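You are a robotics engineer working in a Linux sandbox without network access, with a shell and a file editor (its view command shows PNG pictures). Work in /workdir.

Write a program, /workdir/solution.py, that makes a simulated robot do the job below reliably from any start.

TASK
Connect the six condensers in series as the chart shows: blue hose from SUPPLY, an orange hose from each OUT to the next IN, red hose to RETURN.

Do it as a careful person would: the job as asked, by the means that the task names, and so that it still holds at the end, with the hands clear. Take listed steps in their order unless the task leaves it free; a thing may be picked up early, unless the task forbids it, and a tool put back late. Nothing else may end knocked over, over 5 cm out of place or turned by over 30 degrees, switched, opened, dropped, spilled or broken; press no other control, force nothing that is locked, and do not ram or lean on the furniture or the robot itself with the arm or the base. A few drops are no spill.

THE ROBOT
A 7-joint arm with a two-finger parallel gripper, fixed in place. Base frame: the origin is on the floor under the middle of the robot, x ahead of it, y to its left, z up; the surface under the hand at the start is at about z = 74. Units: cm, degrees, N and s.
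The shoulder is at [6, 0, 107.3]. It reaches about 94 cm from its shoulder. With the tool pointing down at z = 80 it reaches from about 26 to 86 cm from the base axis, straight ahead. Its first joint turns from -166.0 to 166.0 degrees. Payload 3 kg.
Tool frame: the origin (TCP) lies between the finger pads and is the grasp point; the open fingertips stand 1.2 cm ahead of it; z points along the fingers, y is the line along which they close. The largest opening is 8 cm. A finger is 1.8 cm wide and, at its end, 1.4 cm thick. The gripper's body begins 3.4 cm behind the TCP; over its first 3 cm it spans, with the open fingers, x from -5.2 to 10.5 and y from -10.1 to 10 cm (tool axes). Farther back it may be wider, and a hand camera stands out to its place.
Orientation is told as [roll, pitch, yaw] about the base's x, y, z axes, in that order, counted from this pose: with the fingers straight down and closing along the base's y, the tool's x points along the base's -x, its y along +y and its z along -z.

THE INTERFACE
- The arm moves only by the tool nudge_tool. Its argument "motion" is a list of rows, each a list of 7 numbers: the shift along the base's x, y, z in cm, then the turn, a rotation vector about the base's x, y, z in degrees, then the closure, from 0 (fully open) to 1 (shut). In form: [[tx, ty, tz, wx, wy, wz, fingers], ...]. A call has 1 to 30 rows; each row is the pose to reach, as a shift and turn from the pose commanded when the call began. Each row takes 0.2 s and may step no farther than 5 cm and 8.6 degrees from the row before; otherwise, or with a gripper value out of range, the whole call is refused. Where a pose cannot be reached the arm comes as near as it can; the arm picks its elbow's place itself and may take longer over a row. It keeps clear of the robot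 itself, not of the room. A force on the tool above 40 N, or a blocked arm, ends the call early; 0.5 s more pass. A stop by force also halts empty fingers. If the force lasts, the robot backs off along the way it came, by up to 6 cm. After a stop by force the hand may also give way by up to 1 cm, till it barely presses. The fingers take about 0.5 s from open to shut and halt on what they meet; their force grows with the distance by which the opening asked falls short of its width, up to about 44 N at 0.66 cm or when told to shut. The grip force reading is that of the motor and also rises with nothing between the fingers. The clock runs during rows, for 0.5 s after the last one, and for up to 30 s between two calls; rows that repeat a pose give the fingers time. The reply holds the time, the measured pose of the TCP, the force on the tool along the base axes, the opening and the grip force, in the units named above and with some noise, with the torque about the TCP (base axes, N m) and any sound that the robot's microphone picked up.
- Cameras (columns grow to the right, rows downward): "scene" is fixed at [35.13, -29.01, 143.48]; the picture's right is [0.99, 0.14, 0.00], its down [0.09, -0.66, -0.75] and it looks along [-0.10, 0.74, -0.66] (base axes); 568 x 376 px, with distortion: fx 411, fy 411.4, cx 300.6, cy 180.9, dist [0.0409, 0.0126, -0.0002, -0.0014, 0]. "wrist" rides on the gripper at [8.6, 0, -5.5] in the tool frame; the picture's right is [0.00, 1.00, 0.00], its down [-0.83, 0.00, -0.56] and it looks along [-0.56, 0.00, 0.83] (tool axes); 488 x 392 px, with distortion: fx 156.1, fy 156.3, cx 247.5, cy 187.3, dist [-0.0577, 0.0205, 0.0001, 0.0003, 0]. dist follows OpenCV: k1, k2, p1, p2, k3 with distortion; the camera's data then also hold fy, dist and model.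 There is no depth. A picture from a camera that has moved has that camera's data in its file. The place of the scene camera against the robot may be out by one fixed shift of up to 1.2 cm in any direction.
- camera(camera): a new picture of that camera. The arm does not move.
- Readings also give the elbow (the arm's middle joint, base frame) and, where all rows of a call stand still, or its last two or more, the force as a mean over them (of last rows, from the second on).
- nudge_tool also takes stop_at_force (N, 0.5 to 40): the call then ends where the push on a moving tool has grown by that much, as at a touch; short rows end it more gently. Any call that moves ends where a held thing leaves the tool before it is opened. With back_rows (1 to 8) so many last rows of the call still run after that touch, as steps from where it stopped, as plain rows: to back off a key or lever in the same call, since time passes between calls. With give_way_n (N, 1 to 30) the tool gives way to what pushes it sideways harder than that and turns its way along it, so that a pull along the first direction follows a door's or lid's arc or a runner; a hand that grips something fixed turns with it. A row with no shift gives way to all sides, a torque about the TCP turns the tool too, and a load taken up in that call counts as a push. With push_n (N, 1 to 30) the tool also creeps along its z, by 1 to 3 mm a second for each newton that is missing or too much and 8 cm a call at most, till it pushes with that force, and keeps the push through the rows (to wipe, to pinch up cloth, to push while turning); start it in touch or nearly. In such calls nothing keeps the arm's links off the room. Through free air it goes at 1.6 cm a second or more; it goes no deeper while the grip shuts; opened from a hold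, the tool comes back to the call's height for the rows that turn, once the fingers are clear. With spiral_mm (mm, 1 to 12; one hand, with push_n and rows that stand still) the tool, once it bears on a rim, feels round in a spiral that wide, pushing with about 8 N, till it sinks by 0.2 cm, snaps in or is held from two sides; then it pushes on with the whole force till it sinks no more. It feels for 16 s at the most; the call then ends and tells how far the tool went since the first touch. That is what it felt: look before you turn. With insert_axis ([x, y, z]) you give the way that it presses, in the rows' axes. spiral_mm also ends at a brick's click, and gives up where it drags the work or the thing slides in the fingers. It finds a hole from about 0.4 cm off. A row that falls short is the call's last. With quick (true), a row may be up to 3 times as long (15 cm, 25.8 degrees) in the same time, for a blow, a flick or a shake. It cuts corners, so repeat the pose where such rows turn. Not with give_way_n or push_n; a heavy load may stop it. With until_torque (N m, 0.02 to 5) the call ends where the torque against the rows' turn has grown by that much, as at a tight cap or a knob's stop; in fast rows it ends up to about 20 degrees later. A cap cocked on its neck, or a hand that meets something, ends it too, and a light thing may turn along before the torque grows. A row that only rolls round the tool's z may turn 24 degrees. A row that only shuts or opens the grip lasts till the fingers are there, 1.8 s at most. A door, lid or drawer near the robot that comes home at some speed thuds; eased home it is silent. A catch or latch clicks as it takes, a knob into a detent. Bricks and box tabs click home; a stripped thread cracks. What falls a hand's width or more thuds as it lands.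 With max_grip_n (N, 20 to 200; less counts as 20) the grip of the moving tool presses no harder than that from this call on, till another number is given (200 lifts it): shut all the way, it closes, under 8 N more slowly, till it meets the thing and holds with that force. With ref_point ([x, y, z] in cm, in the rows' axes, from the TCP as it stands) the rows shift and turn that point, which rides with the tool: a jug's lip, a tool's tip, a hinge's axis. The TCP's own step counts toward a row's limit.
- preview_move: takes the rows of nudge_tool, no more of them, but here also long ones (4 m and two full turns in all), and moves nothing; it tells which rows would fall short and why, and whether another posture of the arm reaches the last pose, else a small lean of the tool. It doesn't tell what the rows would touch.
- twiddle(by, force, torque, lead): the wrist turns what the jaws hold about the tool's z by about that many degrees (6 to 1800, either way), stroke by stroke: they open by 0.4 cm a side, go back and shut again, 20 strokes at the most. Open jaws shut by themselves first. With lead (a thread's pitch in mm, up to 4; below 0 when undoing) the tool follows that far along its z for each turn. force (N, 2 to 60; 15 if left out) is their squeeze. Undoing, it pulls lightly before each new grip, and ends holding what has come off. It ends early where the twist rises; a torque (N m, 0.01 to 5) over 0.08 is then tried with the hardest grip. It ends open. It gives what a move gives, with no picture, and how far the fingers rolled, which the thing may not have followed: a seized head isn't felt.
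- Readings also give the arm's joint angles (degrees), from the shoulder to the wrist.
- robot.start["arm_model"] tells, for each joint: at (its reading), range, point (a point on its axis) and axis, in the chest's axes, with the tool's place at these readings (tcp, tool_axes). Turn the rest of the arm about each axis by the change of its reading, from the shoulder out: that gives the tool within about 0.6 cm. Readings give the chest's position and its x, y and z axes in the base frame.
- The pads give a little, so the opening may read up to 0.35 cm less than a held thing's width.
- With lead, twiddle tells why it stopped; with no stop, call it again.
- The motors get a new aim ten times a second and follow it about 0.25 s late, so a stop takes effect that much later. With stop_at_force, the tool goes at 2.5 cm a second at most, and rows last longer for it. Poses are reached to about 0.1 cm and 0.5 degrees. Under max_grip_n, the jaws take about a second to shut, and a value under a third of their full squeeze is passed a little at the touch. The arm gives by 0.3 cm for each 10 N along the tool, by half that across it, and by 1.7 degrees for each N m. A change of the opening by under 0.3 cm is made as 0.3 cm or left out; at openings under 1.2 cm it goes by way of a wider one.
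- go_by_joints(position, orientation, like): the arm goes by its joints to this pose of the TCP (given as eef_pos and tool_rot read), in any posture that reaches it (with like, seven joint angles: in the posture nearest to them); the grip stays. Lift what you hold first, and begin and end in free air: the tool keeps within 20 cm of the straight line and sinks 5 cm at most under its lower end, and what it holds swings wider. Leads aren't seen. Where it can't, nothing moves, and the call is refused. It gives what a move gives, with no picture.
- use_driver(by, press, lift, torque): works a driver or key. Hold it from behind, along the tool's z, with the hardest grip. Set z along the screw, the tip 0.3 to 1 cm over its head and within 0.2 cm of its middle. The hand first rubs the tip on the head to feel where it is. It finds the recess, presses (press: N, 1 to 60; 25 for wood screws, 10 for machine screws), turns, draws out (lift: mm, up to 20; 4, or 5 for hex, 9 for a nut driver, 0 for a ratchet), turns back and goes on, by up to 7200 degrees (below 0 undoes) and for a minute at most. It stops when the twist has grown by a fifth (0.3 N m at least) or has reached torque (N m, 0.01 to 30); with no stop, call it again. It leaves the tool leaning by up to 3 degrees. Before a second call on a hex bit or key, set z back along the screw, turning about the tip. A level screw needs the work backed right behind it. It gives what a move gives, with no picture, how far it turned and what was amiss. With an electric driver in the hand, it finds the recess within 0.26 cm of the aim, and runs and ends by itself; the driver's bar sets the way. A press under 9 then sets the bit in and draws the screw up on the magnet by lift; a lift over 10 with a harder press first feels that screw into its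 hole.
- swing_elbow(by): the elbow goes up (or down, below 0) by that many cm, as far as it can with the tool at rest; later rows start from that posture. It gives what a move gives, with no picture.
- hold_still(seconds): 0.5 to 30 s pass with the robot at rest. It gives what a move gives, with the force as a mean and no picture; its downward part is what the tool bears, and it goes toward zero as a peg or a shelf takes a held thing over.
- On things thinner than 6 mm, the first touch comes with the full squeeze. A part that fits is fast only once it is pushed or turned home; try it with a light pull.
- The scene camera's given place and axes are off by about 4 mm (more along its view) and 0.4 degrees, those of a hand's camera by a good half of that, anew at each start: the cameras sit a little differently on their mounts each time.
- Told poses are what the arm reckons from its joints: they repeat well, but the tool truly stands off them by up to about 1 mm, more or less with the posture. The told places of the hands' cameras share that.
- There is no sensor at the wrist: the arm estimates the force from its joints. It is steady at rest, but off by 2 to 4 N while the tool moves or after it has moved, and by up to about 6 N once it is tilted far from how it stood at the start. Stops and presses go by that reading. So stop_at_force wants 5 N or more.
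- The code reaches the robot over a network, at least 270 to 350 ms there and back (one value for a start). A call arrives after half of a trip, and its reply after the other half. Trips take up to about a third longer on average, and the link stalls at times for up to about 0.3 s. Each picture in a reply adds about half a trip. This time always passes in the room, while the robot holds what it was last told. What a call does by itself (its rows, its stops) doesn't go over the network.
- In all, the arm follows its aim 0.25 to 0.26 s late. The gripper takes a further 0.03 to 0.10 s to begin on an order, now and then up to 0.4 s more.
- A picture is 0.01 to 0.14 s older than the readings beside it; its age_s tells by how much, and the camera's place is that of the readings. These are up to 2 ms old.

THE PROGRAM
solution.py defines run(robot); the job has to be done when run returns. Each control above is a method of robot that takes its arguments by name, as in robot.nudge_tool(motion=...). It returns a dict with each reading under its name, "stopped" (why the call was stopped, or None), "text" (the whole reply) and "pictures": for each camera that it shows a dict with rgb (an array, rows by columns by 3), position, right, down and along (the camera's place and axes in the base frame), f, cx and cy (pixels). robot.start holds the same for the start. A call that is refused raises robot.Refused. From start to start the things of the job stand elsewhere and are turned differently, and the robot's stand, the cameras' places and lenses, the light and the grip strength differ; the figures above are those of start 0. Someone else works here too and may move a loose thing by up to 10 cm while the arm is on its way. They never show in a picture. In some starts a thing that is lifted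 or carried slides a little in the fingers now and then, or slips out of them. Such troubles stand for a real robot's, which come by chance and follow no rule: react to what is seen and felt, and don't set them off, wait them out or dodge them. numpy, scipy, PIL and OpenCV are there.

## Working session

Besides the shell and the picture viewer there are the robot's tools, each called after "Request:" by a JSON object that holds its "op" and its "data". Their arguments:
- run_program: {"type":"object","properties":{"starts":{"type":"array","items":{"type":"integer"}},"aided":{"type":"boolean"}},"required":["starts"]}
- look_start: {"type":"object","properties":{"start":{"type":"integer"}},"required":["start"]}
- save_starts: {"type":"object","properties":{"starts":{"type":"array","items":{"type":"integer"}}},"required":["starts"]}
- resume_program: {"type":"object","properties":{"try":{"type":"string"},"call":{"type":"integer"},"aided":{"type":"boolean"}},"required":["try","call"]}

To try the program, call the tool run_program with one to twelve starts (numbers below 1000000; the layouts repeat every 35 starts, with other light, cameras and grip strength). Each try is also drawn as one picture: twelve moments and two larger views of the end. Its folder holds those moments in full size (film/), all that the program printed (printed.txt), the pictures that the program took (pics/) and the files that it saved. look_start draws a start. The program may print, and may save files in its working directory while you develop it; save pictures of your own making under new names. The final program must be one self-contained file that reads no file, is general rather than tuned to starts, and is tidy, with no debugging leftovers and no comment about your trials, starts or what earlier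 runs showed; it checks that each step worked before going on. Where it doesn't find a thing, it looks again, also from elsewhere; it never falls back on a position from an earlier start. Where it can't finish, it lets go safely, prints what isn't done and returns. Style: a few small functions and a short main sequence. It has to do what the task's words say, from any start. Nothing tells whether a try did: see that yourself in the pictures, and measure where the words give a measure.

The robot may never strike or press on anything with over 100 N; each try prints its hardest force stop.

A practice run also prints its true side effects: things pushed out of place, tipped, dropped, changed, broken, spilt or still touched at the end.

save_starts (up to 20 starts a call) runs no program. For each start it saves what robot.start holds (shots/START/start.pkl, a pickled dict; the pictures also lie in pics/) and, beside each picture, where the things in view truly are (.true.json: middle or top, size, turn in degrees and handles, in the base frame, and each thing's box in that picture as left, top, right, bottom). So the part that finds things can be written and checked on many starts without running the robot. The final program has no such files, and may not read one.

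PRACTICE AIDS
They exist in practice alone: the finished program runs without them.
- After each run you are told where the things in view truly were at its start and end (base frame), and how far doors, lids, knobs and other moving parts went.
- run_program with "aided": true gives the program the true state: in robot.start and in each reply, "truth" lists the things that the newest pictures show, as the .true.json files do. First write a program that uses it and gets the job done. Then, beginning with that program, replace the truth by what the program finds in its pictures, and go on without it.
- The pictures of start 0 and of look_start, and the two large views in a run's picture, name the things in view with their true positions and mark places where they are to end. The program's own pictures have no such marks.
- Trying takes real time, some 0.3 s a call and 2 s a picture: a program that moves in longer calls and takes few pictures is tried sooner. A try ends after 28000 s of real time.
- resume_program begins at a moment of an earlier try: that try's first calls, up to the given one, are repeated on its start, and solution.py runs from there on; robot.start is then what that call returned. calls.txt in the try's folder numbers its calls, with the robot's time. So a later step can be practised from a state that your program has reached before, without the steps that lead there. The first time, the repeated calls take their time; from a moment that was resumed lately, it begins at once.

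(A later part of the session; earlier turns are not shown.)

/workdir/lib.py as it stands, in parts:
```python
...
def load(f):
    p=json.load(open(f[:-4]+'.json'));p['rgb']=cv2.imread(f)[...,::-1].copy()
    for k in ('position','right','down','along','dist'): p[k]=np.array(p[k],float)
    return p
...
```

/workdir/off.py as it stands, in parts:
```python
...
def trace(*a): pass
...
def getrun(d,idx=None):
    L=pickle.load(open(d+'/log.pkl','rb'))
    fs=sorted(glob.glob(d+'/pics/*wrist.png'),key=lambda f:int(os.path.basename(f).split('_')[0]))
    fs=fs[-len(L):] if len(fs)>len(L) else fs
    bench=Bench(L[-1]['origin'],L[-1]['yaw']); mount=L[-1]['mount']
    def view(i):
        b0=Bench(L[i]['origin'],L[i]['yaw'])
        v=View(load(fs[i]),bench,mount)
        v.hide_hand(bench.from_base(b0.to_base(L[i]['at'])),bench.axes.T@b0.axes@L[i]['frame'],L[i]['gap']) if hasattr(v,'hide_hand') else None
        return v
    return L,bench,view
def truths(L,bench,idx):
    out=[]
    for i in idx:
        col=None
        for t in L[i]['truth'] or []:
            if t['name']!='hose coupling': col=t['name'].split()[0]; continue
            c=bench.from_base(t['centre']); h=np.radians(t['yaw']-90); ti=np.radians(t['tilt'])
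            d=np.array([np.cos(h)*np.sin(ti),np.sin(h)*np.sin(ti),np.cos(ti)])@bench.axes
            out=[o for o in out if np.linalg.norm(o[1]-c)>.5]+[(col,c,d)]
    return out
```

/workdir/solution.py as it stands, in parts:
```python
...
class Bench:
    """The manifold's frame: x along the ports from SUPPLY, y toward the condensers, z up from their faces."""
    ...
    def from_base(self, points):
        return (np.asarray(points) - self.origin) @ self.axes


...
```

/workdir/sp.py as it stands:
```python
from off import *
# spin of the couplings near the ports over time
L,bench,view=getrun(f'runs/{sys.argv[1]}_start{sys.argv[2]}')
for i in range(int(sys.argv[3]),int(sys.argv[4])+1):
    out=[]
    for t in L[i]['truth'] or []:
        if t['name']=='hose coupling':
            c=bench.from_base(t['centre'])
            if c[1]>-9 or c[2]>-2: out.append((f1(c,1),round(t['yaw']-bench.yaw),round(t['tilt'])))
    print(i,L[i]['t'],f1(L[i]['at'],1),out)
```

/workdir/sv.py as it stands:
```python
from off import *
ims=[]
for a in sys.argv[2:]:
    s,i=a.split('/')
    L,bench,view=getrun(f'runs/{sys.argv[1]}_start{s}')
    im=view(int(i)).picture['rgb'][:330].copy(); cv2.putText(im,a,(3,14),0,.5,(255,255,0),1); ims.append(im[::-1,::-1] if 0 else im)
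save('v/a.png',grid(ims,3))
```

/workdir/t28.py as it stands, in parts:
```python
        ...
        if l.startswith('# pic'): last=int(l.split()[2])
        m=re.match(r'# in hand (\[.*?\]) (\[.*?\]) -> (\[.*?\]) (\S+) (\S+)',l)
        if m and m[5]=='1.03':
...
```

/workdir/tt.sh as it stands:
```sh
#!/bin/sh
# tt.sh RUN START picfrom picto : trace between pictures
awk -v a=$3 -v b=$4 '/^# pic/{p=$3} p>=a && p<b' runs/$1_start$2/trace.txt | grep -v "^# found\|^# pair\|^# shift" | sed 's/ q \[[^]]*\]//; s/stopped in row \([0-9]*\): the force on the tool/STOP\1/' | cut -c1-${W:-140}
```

View /workdir/runs/028_start1/film.png

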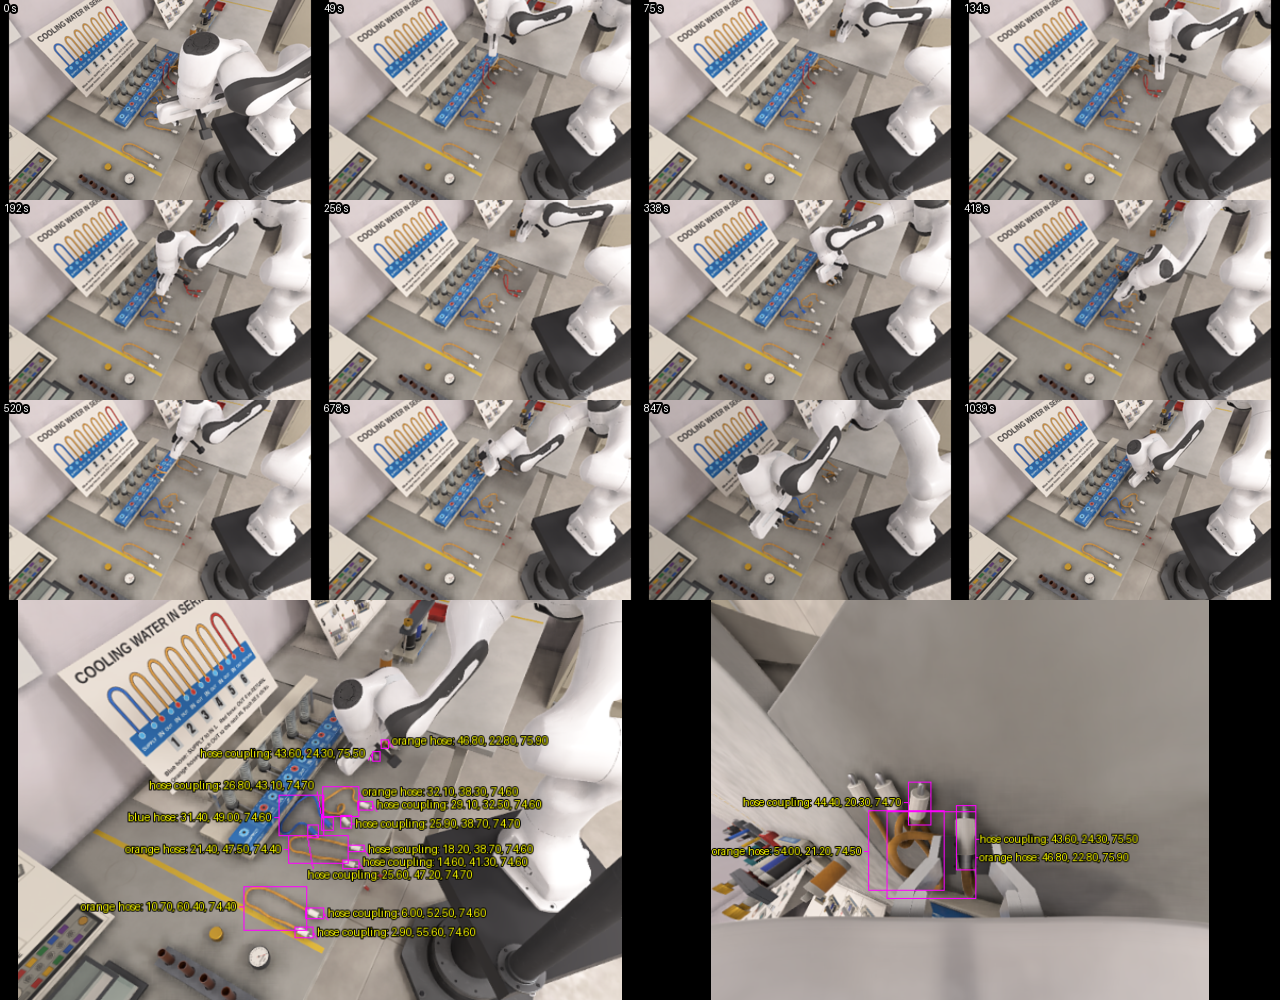

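```bash
cd /workdir && python3 sv.py 028 1/10 1/11 1/14 1/13 1/22 1/23 1/24 1/26 1/27; grep -n "^# pair\|^# found" runs/028_start1/trace.txt | sed -n 1,75p | grep pair
```

```text
63:# pair [-7.7, -22.8, -4.2] [-12.2, -22.8, -4.2] -0.17
64:# pair [48.7, -18.9, -4.1] [44.4, -18.1, -4.1] -0.23
65:# pair [10.6, -23.6, -4.1] [6.3, -24.3, -4.1] -0.29
66:# pair [18.4, -12.7, -4.2] [22.7, -12.2, -4.1] -1.34
67:# pair [32.3, -10.3, -4.1] [28.2, -8.7, -4.2] -0.21
68:# pair [9.8, -12.3, -4.2] [13.8, -13.9, -4.1] -0.23
126:# pair [-7.7, -22.8, -4.2] [-12.2, -22.8, -4.2] -0.17
127:# pair [10.6, -23.6, -4.1] [6.3, -24.3, -4.1] -0.29
128:# pair [48.7, -18.9, -4.1] [44.3, -18.1, -4.1] -0.32
129:# pair [29.7, -24.3, -4.0] [33.6, -24.5, -4.1] -0.12
130:# pair [9.8, -12.3, -4.1] [13.8, -13.9, -4.1] -0.24
```

View /workdir/v/a.png

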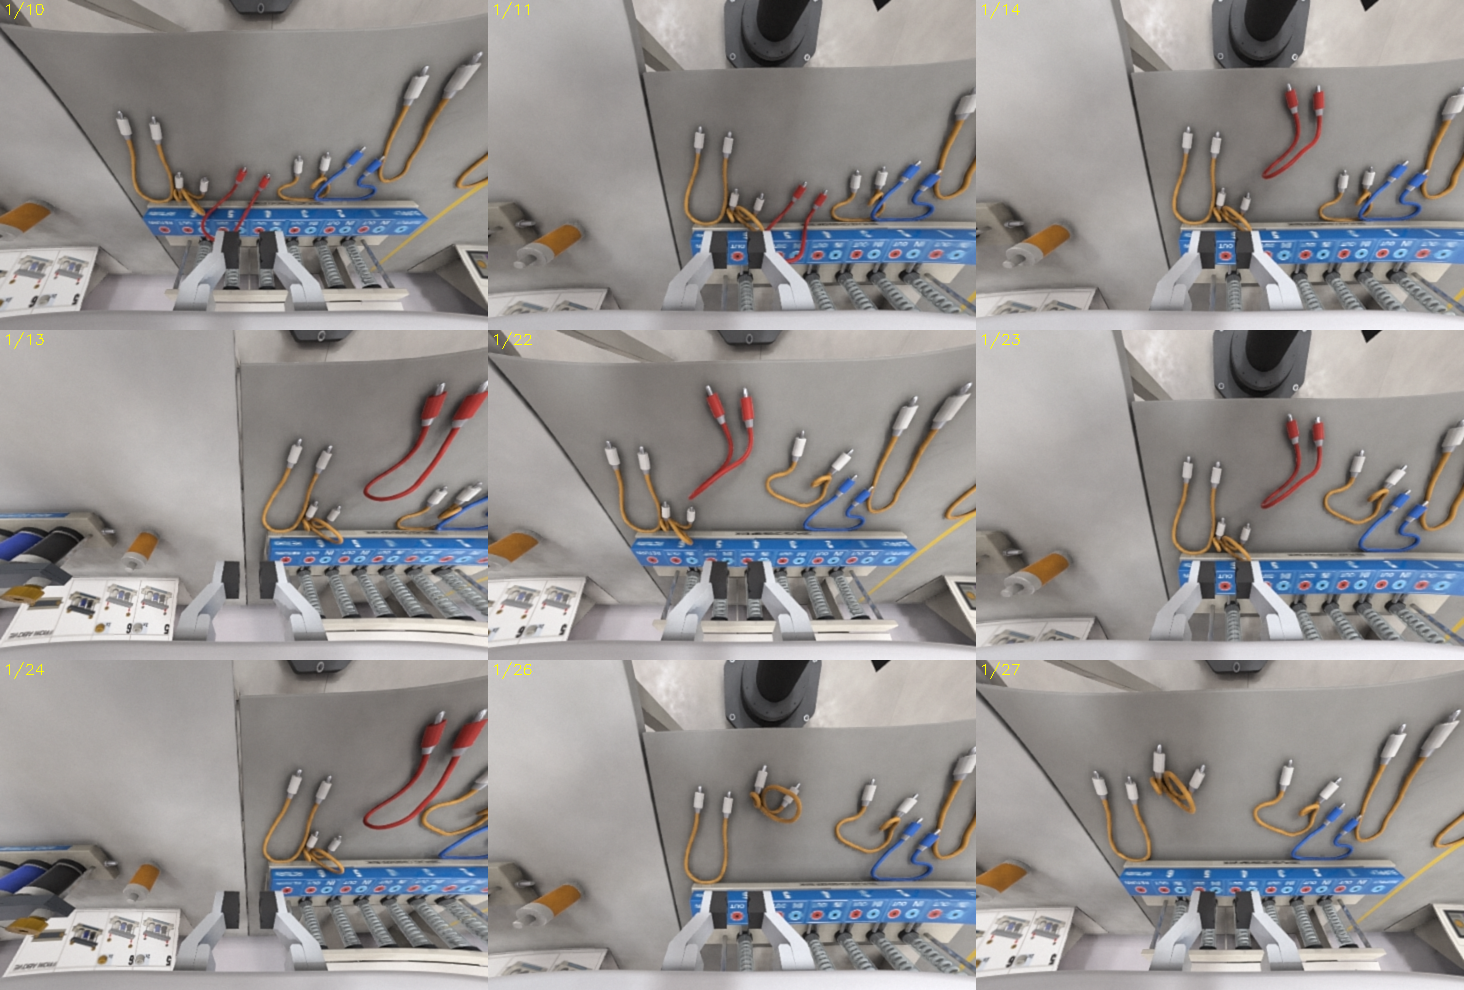

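```bash
cd /workdir && W=170 ./tt.sh 028 1 30 54 | grep -v "^t .* e 0.[01]. 0.. F \[-*[0-3], -*[0-3], -*[0-3]\] g [12].[0-9]* 0  $" | cut -c1-200; python3 sp.py 028 1 31 54; python3 sv.py 028 1/31 1/32 1/33 1/34 1/35 1/36 1/39 1/40 1/46
```

```text
# pic 30 wall 689
# choices [(17.48, False, [-8.0, -23.0, -4.0]), (17.81, False, [49.0, -19.0, -4.0]), (16.51, True, [49.0, -19.0, -4.0]), (16.11, True, [44.0, -18.0, -4.0]), (17.74, False
# grasp (0.88, [39.58, -21.16, -3.11], [-0.2, -0.64, -0.74], [0.01, 0.07, -1.0], 2.6, True)
# pic 31 wall 744
# close [39.4, -21.73, -4.04] [-0.28, -0.96, -0.07] -> [39.4, -21.71, -4.02] [-0.3, -0.95, -0.09] [39.37, -21.76, -3.85] 0.88
t 340.5 [39.59, -21.18, -2.95] e 0.62 0.1 F [-1, -2, 2] g 2.61 0  STOP8 changed by as much as was asked; the commanded pose now lies on the row's line, as far along as th
# touch -0.12
t 343.3 [39.57, -21.15, -2.83] e 0.08 0.2 F [-1, -2, 0] g 1.21 21  
t 344.3 [39.57, -21.15, -2.86] e 0.03 0.1 F [-1, -2, 2] g 1.18 35  
# held [-0.31, -0.0, 1.26] [0.69, 0.0, 0.72]
# pic 32 wall 768
# in hand [-0.31, -0.0, 1.26] [0.69, 0.0, 0.72] -> [-0.39, -0.01, 1.15] 28.53 1.03
# EV out2.8/28/-0.90
# EV p9@@@@
t 346.6 [39.66, -21.19, 6.0] e 0.09 0.1 F [-1, -2, -3] g 1.18 35  
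t 348.7 [39.84, -17.99, 9.9] e 0.08 0.1 F [-2, -2, -1] g 1.18 35  
t 350.7 [40.14, -14.61, 13.86] e 0.09 0.3 F [-1, -1, -1] g 1.18 35  
t 352.3 [33.23, -12.74, 13.81] e 0.07 0.3 F [0, -2, 0] g 1.18 35  
t 355.7 [33.31, -2.65, 4.05] e 0.06 0.2 F [-1, -3, 0] g 1.18 36  
t 357.3 [33.2, -0.72, 4.11] e 0.09 0.1 F [-1, -3, 0] g 1.18 35  
# pic 33 wall 802
# in hand [-0.39, -0.01, 1.15] [0.48, 0.0, 0.88] -> [-0.33, -0.09, 1.23] 28.22 1.1
t 358.9 [33.29, -0.83, 3.91] e 0.09 0.4 F [-1, -3, 0] g 1.18 35  
t 360.3 [33.18, -0.69, 3.43] e 0.09 0.2 F [0, -1, 1] g 1.18 35  
t 363.3 [33.22, -0.75, 2.64] e 0.31 0.2 F [-1, -3, 8] g 1.18 35  
# poke [0.0, 0.0, 0.0] [-0.0, 0.02, -0.29]
t 365.7 [33.2, -0.77, 2.37] e 0.74 0.3 F [-1, -4, 17] g 1.18 35  
t 367.9 [33.19, -0.76, 1.95] e 0.87 0.4 F [-1, -1, 21] g 1.18 35 snap 
t 369.1 [33.18, -0.74, 1.96] e 0.16 0.3 F [-1, -1, 6] g 1.18 35  
t 377.0 [32.93, -0.73, 1.9] e 0.19 0.5 F [1, -4, 9] g 1.97 0  
t 378.4 [32.78, -0.74, 1.92] e 0.15 0.2 F [-2, -3, 9] g 1.21 19  
t 383.4 [32.96, -0.49, 1.92] e 0.23 0.6 F [-6, -5, 13] g 1.2 19  
t 390.4 [33.12, -0.76, 1.88] e 0.31 0.6 F [3, -8, 17] g 1.98 0  
t 391.8 [32.86, -0.78, 1.87] e 0.26 0.5 F [-2, -8, 17] g 1.21 19  
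t 396.8 [32.94, -0.42, 1.88] e 0.23 0.7 F [-7, -11, 23] g 1.21 19  
t 398.7 [32.95, -0.43, 1.97] e 0.09 0.2 F [0, -2, 4] g 2.02 1  
t 400.1 [32.94, -0.32, 1.97] e 0.38 23.9 F [-1, -6, 8] g 2.04 1  STOP3 changed by as much as was asked; the commanded pose now lies on the row's line, as far along as the
# EV nospin
t 401.5 [32.93, -0.33, 1.98] e 0.01 0.1 F [-2, -5, 7] g 2.04 1  
t 402.9 [33.36, -0.02, 2.17] e 0.21 0.5 F [0, -3, 1] g 2.94 0  
# EV J-63>-59
# pic 34 wall 950
# pic 35 wall 953
# pic 36 wall 957
# pic 37 wall 960
# EV J-63>-59
# pic 38 wall 966
# candidate [-2.0, -4.6, -1.6] [0.6, -0.5, -0.7] 0.85 -1.5 True
# grasp (1.05, [30.24, -5.09, -0.72], [0.49, 0.29, -0.82], [0.13, 0.88, -0.46], 2.6, True)
# EV J-63>-59
# pic 39 wall 988
# close [30.71, -4.61, -1.58] [0.55, -0.45, -0.7] -> [30.69, -4.59, -1.55] [0.55, -0.43, -0.72] [30.38, -4.81, -1.55] 0.89
t 449.0 [30.2, -5.16, -0.67] e 0.57 0.1 F [-2, -2, 0] g 2.64 0  STOP9 changed by as much as was asked; the commanded pose now lies on the row's line, as far along as the 
# touch -0.07
t 452.0 [30.18, -5.37, -0.61] e 0.20 0.1 F [-1, -4, -1] g 1.17 20  
t 453.5 [30.17, -5.36, -0.62] e 0.01 0.1 F [0, -7, -1] g 1.13 35  
# held [-0.41, -0.0, 1.24] [0.69, 0.0, 0.72]
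# pic 40 wall 1017
# in hand [-0.41, -0.0, 1.24] [0.69, 0.0, 0.72] -> [-1.14, -0.04, 0.79] 22.26 1.03
# EV out2.3/22/-1.35
t 459.6 [29.55, -5.71, 0.51] e 0.57 0.5 F [-2, -6, 0] g 2.64 0  STOP3 changed by as much as was asked; the commanded pose now lies on the row's line, as far along as the 
t 461.0 [29.57, -5.71, 0.51] e 0.02 0.0 F [-2, -6, 0] g 2.64 0  
# pic 41 wall 1052
# pic 42 wall 1057
# pic 43 wall 1061
# pic 44 wall 1066
# pic 45 wall 1071
# candidate [-3.4, -4.5, -0.8] [0.4, -0.6, -0.7] 0.82 -1.48 True
# grasp (0.88, [29.04, -4.89, 0.24], [0.3, 0.17, -0.94], [0.05, 0.81, -0.58], 2.6, True)
# EV J-63>-59
# pic 46 wall 1104
# close [29.32, -4.54, -0.75] [0.37, -0.56, -0.75] -> [29.31, -4.7, -0.75] [0.49, -0.35, -0.8] [29.44, -4.84, -0.8] 0.86
t 495.9 [29.06, -5.69, 0.28] e 0.95 0.0 F [1, -3, 0] g 2.63 0  STOP5 changed by as much as was asked; the commanded pose now lies on the row's line, as far along as the t
# touch -0.45
t 499.1 [29.01, -5.7, 0.39] e 0.04 0.1 F [1, -2, -1] g 0.0 2  
# pic 47 wall 1147
# pic 48 wall 1151
# pic 49 wall 1155
# pic 50 wall 1158
# pic 51 wall 1162
# candidate [-3.6, -4.5, -1.1] [0.4, -0.4, -0.8] 0.84 -1.31 True
# grasp (0.82, [28.95, -4.7, -0.33], [0.21, 0.3, -0.93], [0.16, 0.89, -0.42], 2.89, False)
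# EV J-45>-42
# EV J-63>-65
# pic 52 wall 1187
# close [29.14, -4.47, -1.15] [0.43, -0.4, -0.81] -> [29.15, -4.47, -1.16] [0.43, -0.4, -0.81] [29.14, -4.59, -1.16] 0.7
t 535.6 [28.94, -4.95, -0.2] e 0.29 0.0 F [-1, -2, 0] g 2.9 1  STOP3 changed by as much as was asked; the commanded pose now lies on the row's line, as far along as the t
t 537.2 [28.9, -4.98, -0.11] e 0.10 0.4 F [0, -2, 0] g 1.21 19  
t 538.7 [28.9, -4.98, -0.11] e 0.01 0.4 F [-1, -3, 1] g 1.18 35  
# held [-0.16, -0.0, 1.18] [0.66, -0.0, 0.75]
t 541.3 [28.9, -4.93, 3.91] e 0.11 0.1 F [-1, -1, -1] g 1.15 35  
t 543.1 [28.9, -6.14, 4.77] e 0.05 0.3 F [0, 0, -1] g 1.17 35  
t 545.3 [28.98, -0.9, 4.87] e 0.10 0.4 F [-1, -3, 0] g 1.17 35  
# pic 53 wall 1233
# in hand [-0.16, -0.0, 1.18] [0.66, -0.0, 0.75] -> [-0.41, -0.06, 0.81] 41.05 1.1
t 547.1 [28.81, -0.93, 3.31] e 0.08 0.4 F [0, -3, 1] g 1.17 35  
t 548.5 [28.8, -0.83, 3.02] e 0.17 0.3 F [-1, -4, 4] g 1.17 35  
t 551.7 [28.77, -1.06, 1.98] e 0.30 0.3 F [0, -8, 8] g 1.16 35  
# poke [0.0, 0.0, 0.0] [-0.08, -0.18, -0.38]
t 554.1 [28.8, -1.1, 1.44] e 0.44 0.5 F [-1, -11, 12] g 1.16 35  
t 556.1 [28.79, -1.07, 1.43] e 0.90 0.5 F [0, -8, 24] g 1.16 35  
t 557.3 [28.77, -1.1, 1.43] e 0.15 0.5 F [-1, -4, 6] g 1.16 36  
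# EV regrip
t 559.5 [28.71, -1.26, 1.48] e 0.18 0.3 F [-1, -4, 0] g 1.66 0  
t 561.3 [28.93, -0.51, 2.16] e 0.29 0.7 F [-2, -5, 1] g 1.66 0  
t 562.5 [28.95, -0.5, 2.17] e 0.02 0.2 F [-1, -5, 1] g 1.23 18  
t 564.0 [28.98, -0.53, 2.19] e 0.05 0.3 F [-1, -5, 1] g 1.21 35  
t 567.0 [28.94, -0.73, 1.8] e 0.74 0.6 F [0, -11, 19] g 1.21 35  
t 568.9 [28.86, -0.75, 1.52] e 0.82 0.7 F [2, -12, 21] g 1.21 35  
t 570.5 [28.87, -0.84, 1.43] e 0.85 0.7 F [-1, -8, 21] g 1.21 35  
t 572.3 [28.83, -0.59, 1.49] e 0.91 0.7 F [0, -14, 19] g 1.21 35  
t 574.3 [28.85, -0.78, 1.41] e 0.94 0.5 F [-1, -8, 25] g 1.21 35  
t 575.5 [28.85, -0.77, 1.41] e 0.15 0.5 F [-1, -6, 7] g 1.21 35  
# EV regrip
t 578.0 [28.85, -0.86, 1.49] e 0.12 0.3 F [0, -5, 1] g 1.7 0  
t 579.8 [28.84, -0.56, 2.13] e 0.30 0.5 F [-1, -5, 0] g 1.69 0  
t 581.0 [28.93, -0.49, 2.11] e 0.11 0.2 F [-1, -6, 2] g 1.23 19  
t 582.0 [28.93, -0.55, 2.11] e 0.06 0.5 F [-1, -5, 2] g 1.2 35  
t 585.0 [28.89, -0.68, 1.73] e 0.73 0.4 F [1, -11, 18] g 1.2 35  
t 586.8 [28.86, -0.72, 1.66] e 1.02 0.5 F [2, -12, 26] g 1.21 36  
t 588.4 [28.86, -0.94, 1.47] e 0.98 0.6 F [2, -10, 24] g 1.21 35  
t 590.2 [28.86, -0.71, 1.55] e 0.98 0.3 F [3, -17, 22] g 1.2 35  
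t 592.0 [28.86, -0.93, 1.41] e 0.96 0.4 F [0, -10, 25] g 1.21 36  
t 593.4 [28.86, -0.92, 1.42] e 0.16 0.3 F [0, -5, 5] g 1.2 35  
t 595.0 [28.86, -0.9, 3.05] e 0.17 0.2 F [-1, -4, -2] g 1.2 35  
t 598.5 [30.81, -8.07, 3.87] e 0.06 0.3 F [-1, -1, -1] g 1.2 35  
31 334.6 [39.6, -21.4, -0.1] []
32 344.3 [39.6, -21.2, -2.9] []
33 357.3 [33.2, -0.7, 4.1] [([28.8, -3.0, 0.9], -8, 62), ([32.7, -0.2, 3.1], -3, 2)]
34 419.2 [18.8, -10.4, 7.5] [([30.6, -4.8, -1.8], 44, 43), ([32.6, -0.2, 1.1], 34, 1)]
35 421.3 [27.1, -10.6, 7.5] [([30.6, -4.8, -1.8], 44, 43), ([32.6, -0.2, 1.1], 34, 1)]
36 423.4 [35.5, -10.5, 7.5] [([30.6, -4.8, -1.8], 44, 43), ([32.6, -0.2, 1.1], 34, 1)]
37 425.4 [43.8, -10.5, 7.4] [([30.6, -4.8, -1.8], 44, 43), ([32.6, -0.2, 1.1], 34, 1)]
38 429.7 [36.8, -10.5, 13.0] [([30.6, -4.8, -1.8], 44, 43), ([32.6, -0.2, 1.1], 34, 1)]
39 442.8 [29.8, -7.8, 0.7] [([30.3, -4.5, -1.9], 56, 41)]
40 453.5 [30.2, -5.4, -0.6] [([30.3, -4.2, -1.2], 101, 37), ([32.5, -0.1, 1.1], 33, 3)]
41 466.4 [19.9, -10.5, 7.5] [([29.3, -4.6, -1.0], 43, 39), ([32.5, -0.1, 1.1], 33, 3)]
42 468.5 [28.1, -10.6, 7.5] [([29.3, -4.6, -1.0], 43, 39), ([32.5, -0.1, 1.1], 33, 3)]
43 470.7 [36.4, -10.5, 7.5] [([29.3, -4.6, -1.0], 43, 39), ([32.5, -0.1, 1.1], 33, 3)]
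44 472.8 [44.8, -10.5, 7.6] [([29.3, -4.6, -1.0], 43, 39), ([32.5, -0.1, 1.1], 33, 3)]
45 475.3 [37.8, -10.4, 13.0] [([29.3, -4.6, -1.0], 43, 39), ([32.5, -0.1, 1.1], 33, 3)]
46 490.6 [28.9, -7.4, 2.0] [([29.3, -4.5, -1.2], 60, 40)]
47 505.9 [20.8, -10.5, 7.4] [([29.1, -4.6, -1.3], 49, 36), ([32.5, -0.1, 1.1], 33, 3)]
48 508.1 [29.2, -10.5, 7.5] [([29.1, -4.6, -1.3], 49, 36), ([32.5, -0.1, 1.1], 33, 3)]
49 510.2 [37.5, -10.4, 7.5] [([29.1, -4.6, -1.3], 49, 36), ([32.5, -0.1, 1.1], 33, 3)]
50 512.3 [45.8, -10.5, 7.5] [([29.1, -4.6, -1.3], 49, 36), ([32.5, -0.1, 1.1], 33, 3)]
51 514.8 [38.8, -10.5, 13.0] [([29.1, -4.6, -1.3], 49, 36), ([32.5, -0.1, 1.1], 33, 3)]
52 530.4 [28.5, -7.4, 0.9] [([29.1, -4.6, -1.3], 49, 36), ([32.5, -0.1, 1.1], 33, 3)]
53 545.3 [29.0, -0.9, 4.9] [([29.0, 0.5, 3.6], 103, 21), ([32.5, 0.1, 1.0], 34, 7)]
54 598.5 [30.8, -8.1, 3.9] [([30.8, -8.2, 3.1], 108, 41)]
```

View /workdir/v/a.png

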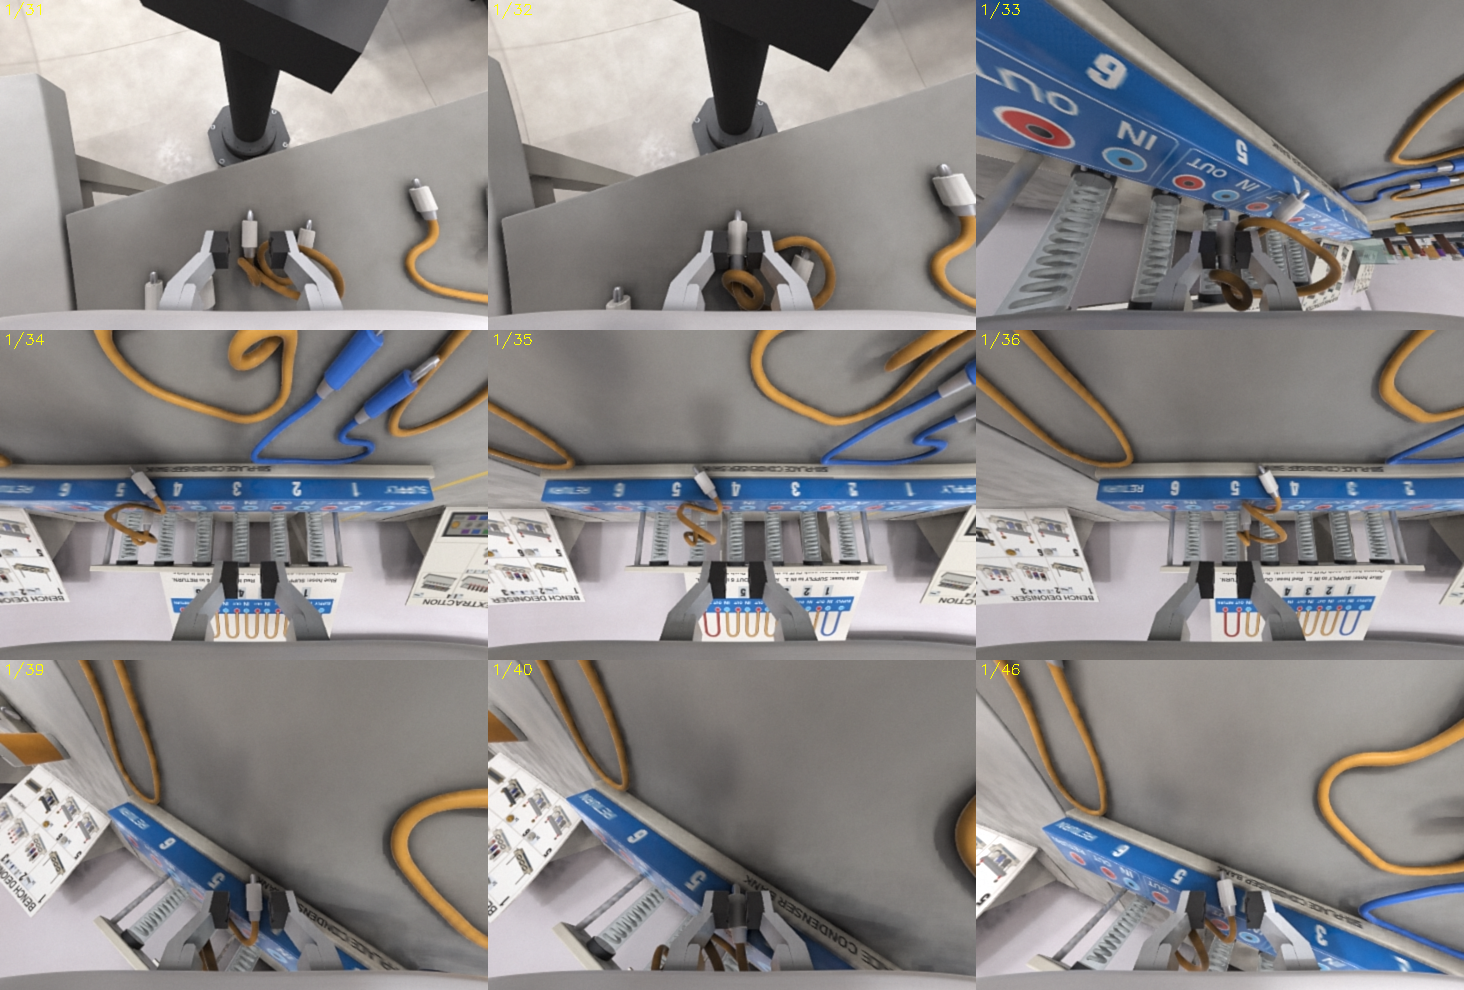

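```bash
cd /workdir && for s in 9 79; do echo "=== $s"; W=150 ./tt.sh 028 $s 32 37 | grep -v "^t .* e 0.[01]. 0.. F \[-*[0-3], -*[0-3], -*[0-3]\] g [12].[0-9]* 0  $" | cut -c1-150; python3 sp.py 028 $s 27 37; done; python3 sv.py 028 9/29 9/30 9/33 9/34 79/30 79/33 79/34 12/32 12/39
```

```text
=== 9
# pic 32 wall 907
# candidate [0.7, -5.3, 0.7] [-0.1, -0.2, -1.0] 0.71 -0.94 True
# grasp (0.6, [33.42, -5.44, 1.36], [-0.0, 0.5, -0.87], [0.04, 0.97, -0.25], 2.6, False)
# pic 33 wall 924
# close [33.4, -5.33, 0.67] [-0.14, -0.24, -0.96] -> [33.39, -5.3, 0.66] [-0.15, -0.27, -0.95] [33.33, -5.49, 0.59] 0.75
t 437.9 [33.37, -5.41, 1.44] e 0.08 0.0 F [4, 0, 0] g 2.61 0  
t 440.1 [33.4, -5.39, 1.42] e 0.04 0.2 F [4, 0, 0] g 1.16 21  
t 441.7 [33.41, -5.4, 1.42] e 0.01 0.0 F [4, 0, 1] g 1.12 35  
# held [0.27, 0.0, 0.71] [0.7, 0.0, 0.72]
t 443.7 [33.39, -5.39, 3.95] e 0.06 0.1 F [3, 0, -2] g 1.12 36  
t 445.6 [28.89, -6.16, 4.76] e 0.04 0.3 F [3, 1, -1] g 1.12 36  
t 447.9 [28.91, -0.37, 4.68] e 0.07 0.4 F [1, 1, -2] g 1.12 36  
# pic 34 wall 969
# in hand [0.27, 0.0, 0.71] [0.7, 0.0, 0.72] -> [0.11, -0.1, 0.51] 44.66 1.1
t 449.9 [28.79, -0.35, 3.52] e 0.07 0.2 F [2, 1, -1] g 1.12 36  
t 451.4 [28.8, -0.32, 2.98] e 0.03 0.1 F [3, 1, 0] g 1.12 36  
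t 454.5 [28.82, -0.28, 1.94] e 0.10 0.2 F [2, 1, 3] g 1.09 36  
# poke [0.0, 0.0, 0.0] [0.03, 0.04, -0.52]
t 457.0 [28.77, -0.33, 1.89] e 0.73 0.8 F [2, -3, 17] g 1.06 36  
t 458.6 [28.81, -0.25, 2.6] e 0.08 0.2 F [2, -1, 1] g 1.06 36  
t 460.1 [28.77, -0.63, 2.52] e 0.04 0.4 F [1, -1, 1] g 1.06 36  
t 463.2 [28.82, -0.67, 1.88] e 0.43 0.7 F [1, -2, 11] g 1.06 36  
# poke [0.0, -0.3, 0.0] [0.03, -0.34, -0.18]
t 465.9 [28.73, -0.82, 1.45] e 0.72 0.2 F [0, -5, 16] g 0.0 18  stopped in row 8: the held thing left the tool; the commanded pose is now the measured
t 468.2 [28.69, -0.71, 1.44] e 0.55 0.4 F [1, 0, 13] g 0.0 17  
t 469.6 [28.64, -0.6, 1.42] e 0.17 0.2 F [1, -1, 5] g 0.0 18  
t 471.2 [28.72, -0.67, 3.03] e 0.21 0.1 F [1, -1, -1] g 0.0 18  
t 474.7 [30.67, -7.89, 3.69] e 0.05 0.2 F [0, 2, 1] g 0.0 18  
# pic 35 wall 1043
t 477.1 [30.69, -9.27, 4.54] e 0.08 0.3 F [2, 1, 0] g 0.0 17  
t 480.0 [28.79, -0.32, 4.46] e 0.04 0.5 F [2, 1, 0] g 0.0 17  
# pic 36 wall 1053
# in hand [0.11, -0.1, 0.51] [0.7, 0.0, 0.71] -> [-0.09, -0.24, 0.27] 43.76 2.04
t 483.8 [28.86, -2.94, 4.83] e 0.15 0.1 F [4, 1, -1] g 1.91 0  
# EV J-63>-61
27 307.7 [33.5, -1.0, 3.2] [([28.6, -1.4, 1.7], 35, 11), ([32.6, -0.0, 3.0], 29, 4)]
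28 412.8 [18.9, -10.5, 7.5] [([33.4, -5.3, 0.4], 123, 18), ([32.6, -0.0, 0.9], 117, 2)]
29 415.1 [27.1, -10.5, 7.5] [([33.4, -5.3, 0.4], 123, 18), ([32.6, -0.0, 0.9], 117, 2)]
30 417.3 [35.5, -10.5, 7.5] [([33.4, -5.3, 0.4], 123, 18), ([32.6, -0.0, 0.9], 117, 2)]
31 419.6 [43.8, -10.5, 7.5] [([33.4, -5.3, 0.4], 123, 18), ([32.6, -0.0, 0.9], 117, 2)]
32 422.3 [36.9, -10.5, 13.0] [([33.4, -5.3, 0.4], 123, 18), ([32.6, -0.0, 0.9], 117, 2)]
33 432.5 [33.2, -8.3, 2.1] [([33.4, -5.1, 0.4], 126, 18), ([32.6, -0.0, 0.9], 117, 2)]
34 447.9 [28.9, -0.4, 4.7] [([28.9, 1.2, 4.4], 180, 9), ([32.5, 0.2, 0.9], 118, 9)]
35 474.7 [30.7, -7.9, 3.7] [([30.9, -0.4, 3.1], 162, 67), ([32.6, 0.1, 0.9], 115, 4)]
36 480.0 [28.8, -0.3, 4.5] [([30.5, 0.3, 2.4], 138, 54), ([32.6, 0.1, 0.9], 115, 5)]
37 497.5 [19.8, -10.5, 7.6] [([31.2, -0.7, 3.1], 156, 66), ([32.7, 0.1, 0.9], 117, 4)]
=== 79
# pic 32 wall 877
# candidate [0.9, -5.3, 0.6] [-0.1, -0.3, -1.0] 0.74 -0.42 True
# grasp (0.62, [33.62, -5.39, 1.3], [-0.0, 0.48, -0.88], [0.04, 0.96, -0.26], 2.6, False)
# pic 33 wall 895
# close [33.6, -5.28, 0.6] [-0.13, -0.26, -0.96] -> [33.58, -5.28, 0.59] [-0.14, -0.26, -0.95] [33.54, -5.29, 0.54] 0.69
t 409.4 [33.63, -5.42, 1.3] e 0.04 0.1 F [-1, 0, 2] g 1.17 19  
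t 410.5 [33.63, -5.43, 1.3] e 0.01 0.0 F [-1, 0, 2] g 1.12 33  
# held [0.21, 0.0, 0.69] [0.7, 0.0, 0.72]
t 412.7 [33.58, -5.4, 4.05] e 0.08 0.1 F [0, 0, 1] g 1.12 33  
t 414.6 [28.9, -6.17, 4.62] e 0.06 0.4 F [-1, 2, 1] g 1.12 33  
t 416.9 [28.89, -0.36, 4.65] e 0.04 0.3 F [0, 1, 2] g 1.09 34  
# pic 34 wall 931
# in hand [0.21, 0.0, 0.69] [0.7, 0.0, 0.72] -> [0.09, 0.12, 0.6] 42.56 1.1
t 418.8 [29.06, -0.34, 3.66] e 0.15 0.2 F [0, 1, 3] g 1.09 33  
t 420.5 [29.06, -0.4, 3.07] e 0.07 0.3 F [0, 1, 4] g 1.09 33  
t 423.6 [29.03, -0.33, 2.28] e 0.37 0.5 F [0, 0, 13] g 1.09 32  
# poke [0.0, 0.0, 0.0] [0.01, 0.05, -0.24]
t 426.1 [29.0, -0.31, 2.23] e 1.02 0.8 F [0, 0, 24] g 1.09 33  
t 427.8 [28.97, -0.37, 2.67] e 0.15 0.5 F [0, 2, 1] g 1.09 33  
t 429.2 [28.98, -0.63, 2.82] e 0.06 0.3 F [-2, 2, 1] g 1.09 32  
t 432.3 [29.05, -0.6, 2.24] e 0.54 0.6 F [0, 0, 14] g 1.07 32  
# poke [0.0, -0.3, 0.0] [0.03, -0.22, -0.07]
t 433.9 [29.01, -0.72, 2.78] e 0.04 0.2 F [-1, 3, 1] g 1.07 33  
t 435.5 [29.06, -0.07, 2.77] e 0.05 0.3 F [0, 0, 2] g 1.07 33  
t 438.6 [29.04, -0.07, 2.22] e 0.55 0.6 F [1, 3, 15] g 1.07 33  
# poke [0.0, 0.3, 0.0] [0.02, 0.32, -0.05]
t 440.1 [29.01, -0.1, 2.7] e 0.05 0.2 F [-2, 2, 2] g 1.07 33  
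t 441.6 [29.17, -0.35, 2.74] e 0.04 0.1 F [-1, 1, 3] g 1.07 33  
t 444.7 [29.23, -0.39, 2.21] e 0.56 0.8 F [1, 0, 13] g 1.07 33  
# poke [0.15, 0.0, 0.0] [0.21, -0.01, -0.04]
t 446.1 [29.16, -0.39, 2.81] e 0.07 0.3 F [0, 2, 0] g 1.07 33  
t 447.8 [29.06, 0.21, 2.77] e 0.05 0.3 F [0, -1, 1] g 1.07 33  
t 450.9 [28.96, 0.18, 1.82] e 0.19 0.3 F [-1, 1, 5] g 0.0 16  stopped in row 10: the held thing left the tool; the commanded pose is now the measured 
# poke [0.0, 0.6, 0.0] [-0.06, 0.57, -0.42]
t 453.5 [29.01, 0.24, 1.55] e 0.61 0.4 F [0, 0, 17] g 0.0 16  
t 455.4 [29.01, 0.2, 1.51] e 0.96 0.4 F [2, -1, 23] g 0.0 16  
t 456.9 [29.02, 0.23, 1.59] e 0.23 0.2 F [0, 1, 9] g 0.0 15  
t 458.6 [29.01, 0.18, 3.09] e 0.30 0.2 F [0, 2, 2] g 0.0 16  
t 462.1 [30.96, -7.96, 3.84] e 0.06 0.1 F [0, 1, 0] g 0.0 16  
# pic 35 wall 1067
t 464.7 [30.75, -9.34, 4.47] e 0.18 0.2 F [-1, 2, 2] g 0.0 16  
t 467.6 [29.14, -0.31, 4.57] e 0.13 0.1 F [-1, 3, 2] g 0.0 16  
# pic 36 wall 1074
# in hand [0.09, 0.12, 0.6] [0.68, 0.0, 0.74] -> [-0.22, 0.28, 0.39] 43.89 2.04
# EV J-63>-58
27 294.3 [33.5, -1.0, 3.4] [([28.6, -1.7, 1.8], 34, 10), ([32.6, -0.0, 3.0], 29, 1)]
28 382.4 [18.9, -10.5, 7.6] [([33.6, -5.3, 0.4], 127, 19), ([32.7, -0.1, 1.0], 119, 2)]
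29 384.6 [27.1, -10.5, 7.5] [([33.6, -5.3, 0.4], 127, 19), ([32.7, -0.1, 1.0], 119, 2)]
30 386.9 [35.6, -10.5, 7.6] [([33.6, -5.3, 0.4], 127, 19), ([32.7, -0.1, 1.0], 119, 2)]
31 389.2 [43.7, -10.5, 7.5] [([33.6, -5.3, 0.4], 127, 19), ([32.7, -0.1, 1.0], 119, 2)]
32 391.8 [36.8, -10.5, 13.0] [([33.6, -5.3, 0.4], 127, 19), ([32.7, -0.1, 1.0], 119, 2)]
33 402.4 [33.5, -8.2, 2.1] [([33.6, -5.2, 0.4], 131, 18), ([32.7, -0.1, 1.0], 119, 2)]
34 416.9 [28.9, -0.4, 4.6] [([28.8, 1.3, 4.3], 178, 10), ([32.6, -0.0, 1.0], 121, 4)]
35 462.1 [31.0, -8.0, 3.8] [([30.0, 1.1, 1.0], 108, 62), ([32.7, 0.1, 1.0], 125, 5)]
36 467.6 [29.1, -0.3, 4.6] [([30.0, 1.1, 1.0], 108, 62), ([32.7, 0.1, 1.0], 125, 5)]
37 485.1 [19.9, -10.5, 7.5] [([30.0, 1.2, 0.9], 108, 64), ([32.7, 0.1, 1.0], 125, 4)]
```

View /workdir/v/a.png

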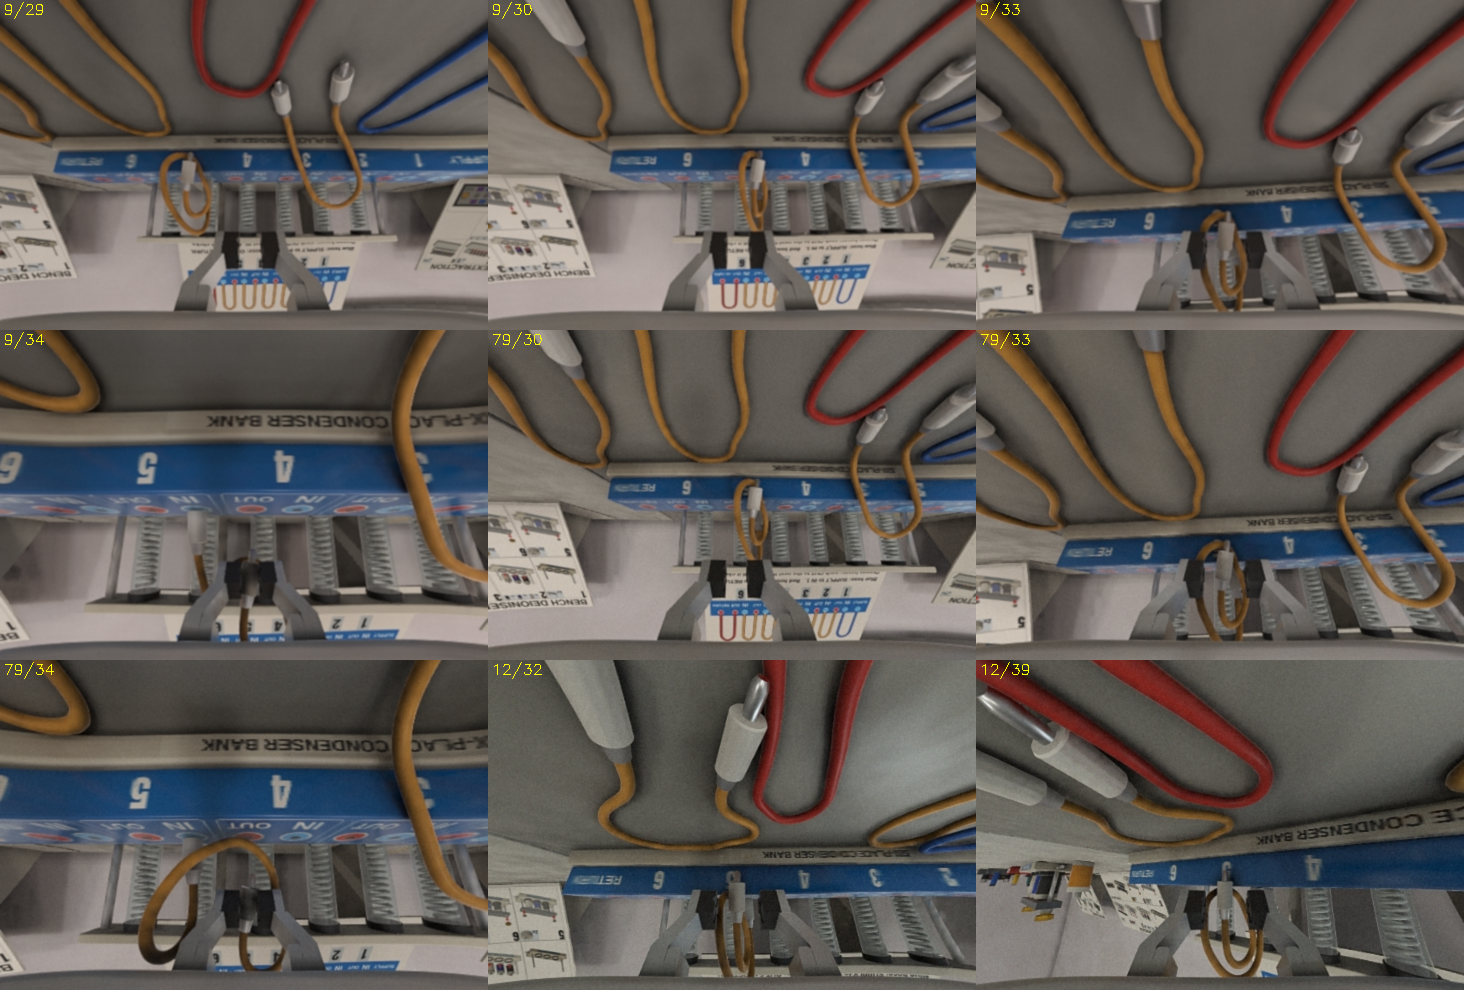

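```bash
cd /workdir && cat off.py | head -40; cat > t40.py <<'E'
import glob,re,pickle,numpy as np
from solution import Bench
rows=[]
for d in sorted(glob.glob('runs/02[4-8]_start*')):
    try: L=pickle.load(open(d+'/log.pkl','rb'))
    except Exception as e: continue
    pic=None; last=None; held=None
    lines=open(d+'/trace.txt').read().split('\n')
    for n,l in enumerate(lines):
        if l.startswith('t '):
            m=re.search(r' g (\S+) (-?\d+)',l); last=(float(m[1]),int(m[2]))
        elif l.startswith('# pic'): pic=int(l.split()[2])
        elif l.startswith('# in hand'):
            m=re.match(r'# in hand (\[.*?\]) (\[.*?\]) -> (\[.*?\]) (\S+) (\S+)',l)
            if pic>=len(L) or not L[pic]['truth'] or last[0]<0.9: continue
            e=L[pic]; b=Bench(e['origin'],e['yaw'])
            T=sorted([((b.from_base(t['centre'])-e['at'])@e['frame'],t) for t in e['truth'] if t['name']=='hose coupling'],key=lambda x:np.linalg.norm(x[0]))
            if not T or np.linalg.norm(T[0][0])>3: continue
            c=T[0][0]; p=np.radians(float(m[4])); ax=np.array([np.sin(p),0,np.cos(p)]); nr=np.array([-np.cos(p),0,np.sin(p)])
            est=np.array(eval(m[3]))
            rows.append((d[5:],pic,last[0],last[1],c@nr,c@ax-0.1,est@nr,est@ax,float(m[4]),float(m[5])))
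pickle.dump(rows,open('t40.pkl','wb'))
A=np.array([r[2:] for r in rows]); print(len(A))
import matplotlib; matplotlib.use('Agg'); import matplotlib.pyplot as plt
f,a=plt.subplots(1,3,figsize=(16,5))
c=(1.25-A[:,0])/A[:,1]*35
a[0].scatter(A[:,2],c,c=A[:,3],s=9,cmap='jet'); a[0].set_xlabel('true normal'); a[0].set_ylabel('compression at 35N'); a[0].set_ylim(-.1,.3)
a[1].scatter(A[:,2]-A[:,4],c,c=A[:,7],s=9,cmap='jet'); a[1].set_xlabel('true-est normal'); a[1].set_ylim(-.1,.3)
a[2].scatter(A[:,1],A[:,0],s=9)
plt.savefig('v/a.png',dpi=75)
for r in rows:
    if abs(r[4]-r[6])>0.6 or (1.25-r[2])/r[3]*35>0.105: print(r[0],r[1],r[2],r[3],np.round(r[4:],2))
E
python3 t40.py
```

```text
import sys,pickle,glob,os,time
from lib import load,save,grid
for f in sorted(glob.glob('src/[a-y]_*.py')): exec(open(f).read())
def trace(*a): pass
def keep(*a): pass
def note(*a): pass
def f1(v, k=2): return np.round(np.asarray(v, float), k).tolist()
def getrun(d,idx=None):
    L=pickle.load(open(d+'/log.pkl','rb'))
    fs=sorted(glob.glob(d+'/pics/*wrist.png'),key=lambda f:int(os.path.basename(f).split('_')[0]))
    fs=fs[-len(L):] if len(fs)>len(L) else fs
    bench=Bench(L[-1]['origin'],L[-1]['yaw']); mount=L[-1]['mount']
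    def view(i):
        b0=Bench(L[i]['origin'],L[i]['yaw'])
        v=View(load(fs[i]),bench,mount)
        v.hide_hand(bench.from_base(b0.to_base(L[i]['at'])),bench.axes.T@b0.axes@L[i]['frame'],L[i]['gap']) if hasattr(v,'hide_hand') else None
        return v
    return L,bench,view
def truths(L,bench,idx):
    out=[]
    for i in idx:
        col=None
        for t in L[i]['truth'] or []:
            if t['name']!='hose coupling': col=t['name'].split()[0]; continue
            c=bench.from_base(t['centre']); h=np.radians(t['yaw']-90); ti=np.radians(t['tilt'])
            d=np.array([np.cos(h)*np.sin(ti),np.sin(h)*np.sin(ti),np.cos(ti)])@bench.axes
            out=[o for o in out if np.linalg.norm(o[1]-c)>.5]+[(col,c,d)]
    return out
828Traceback (most recent call last):
  File "/workdir/t40.py", line 24, in <module>
    import matplotlib; matplotlib.use('Agg'); import matplotlib.pyplot as plt
    ^^^^^^^^^^^^^^^^^
ModuleNotFoundError: No module named 'matplotlib'
```

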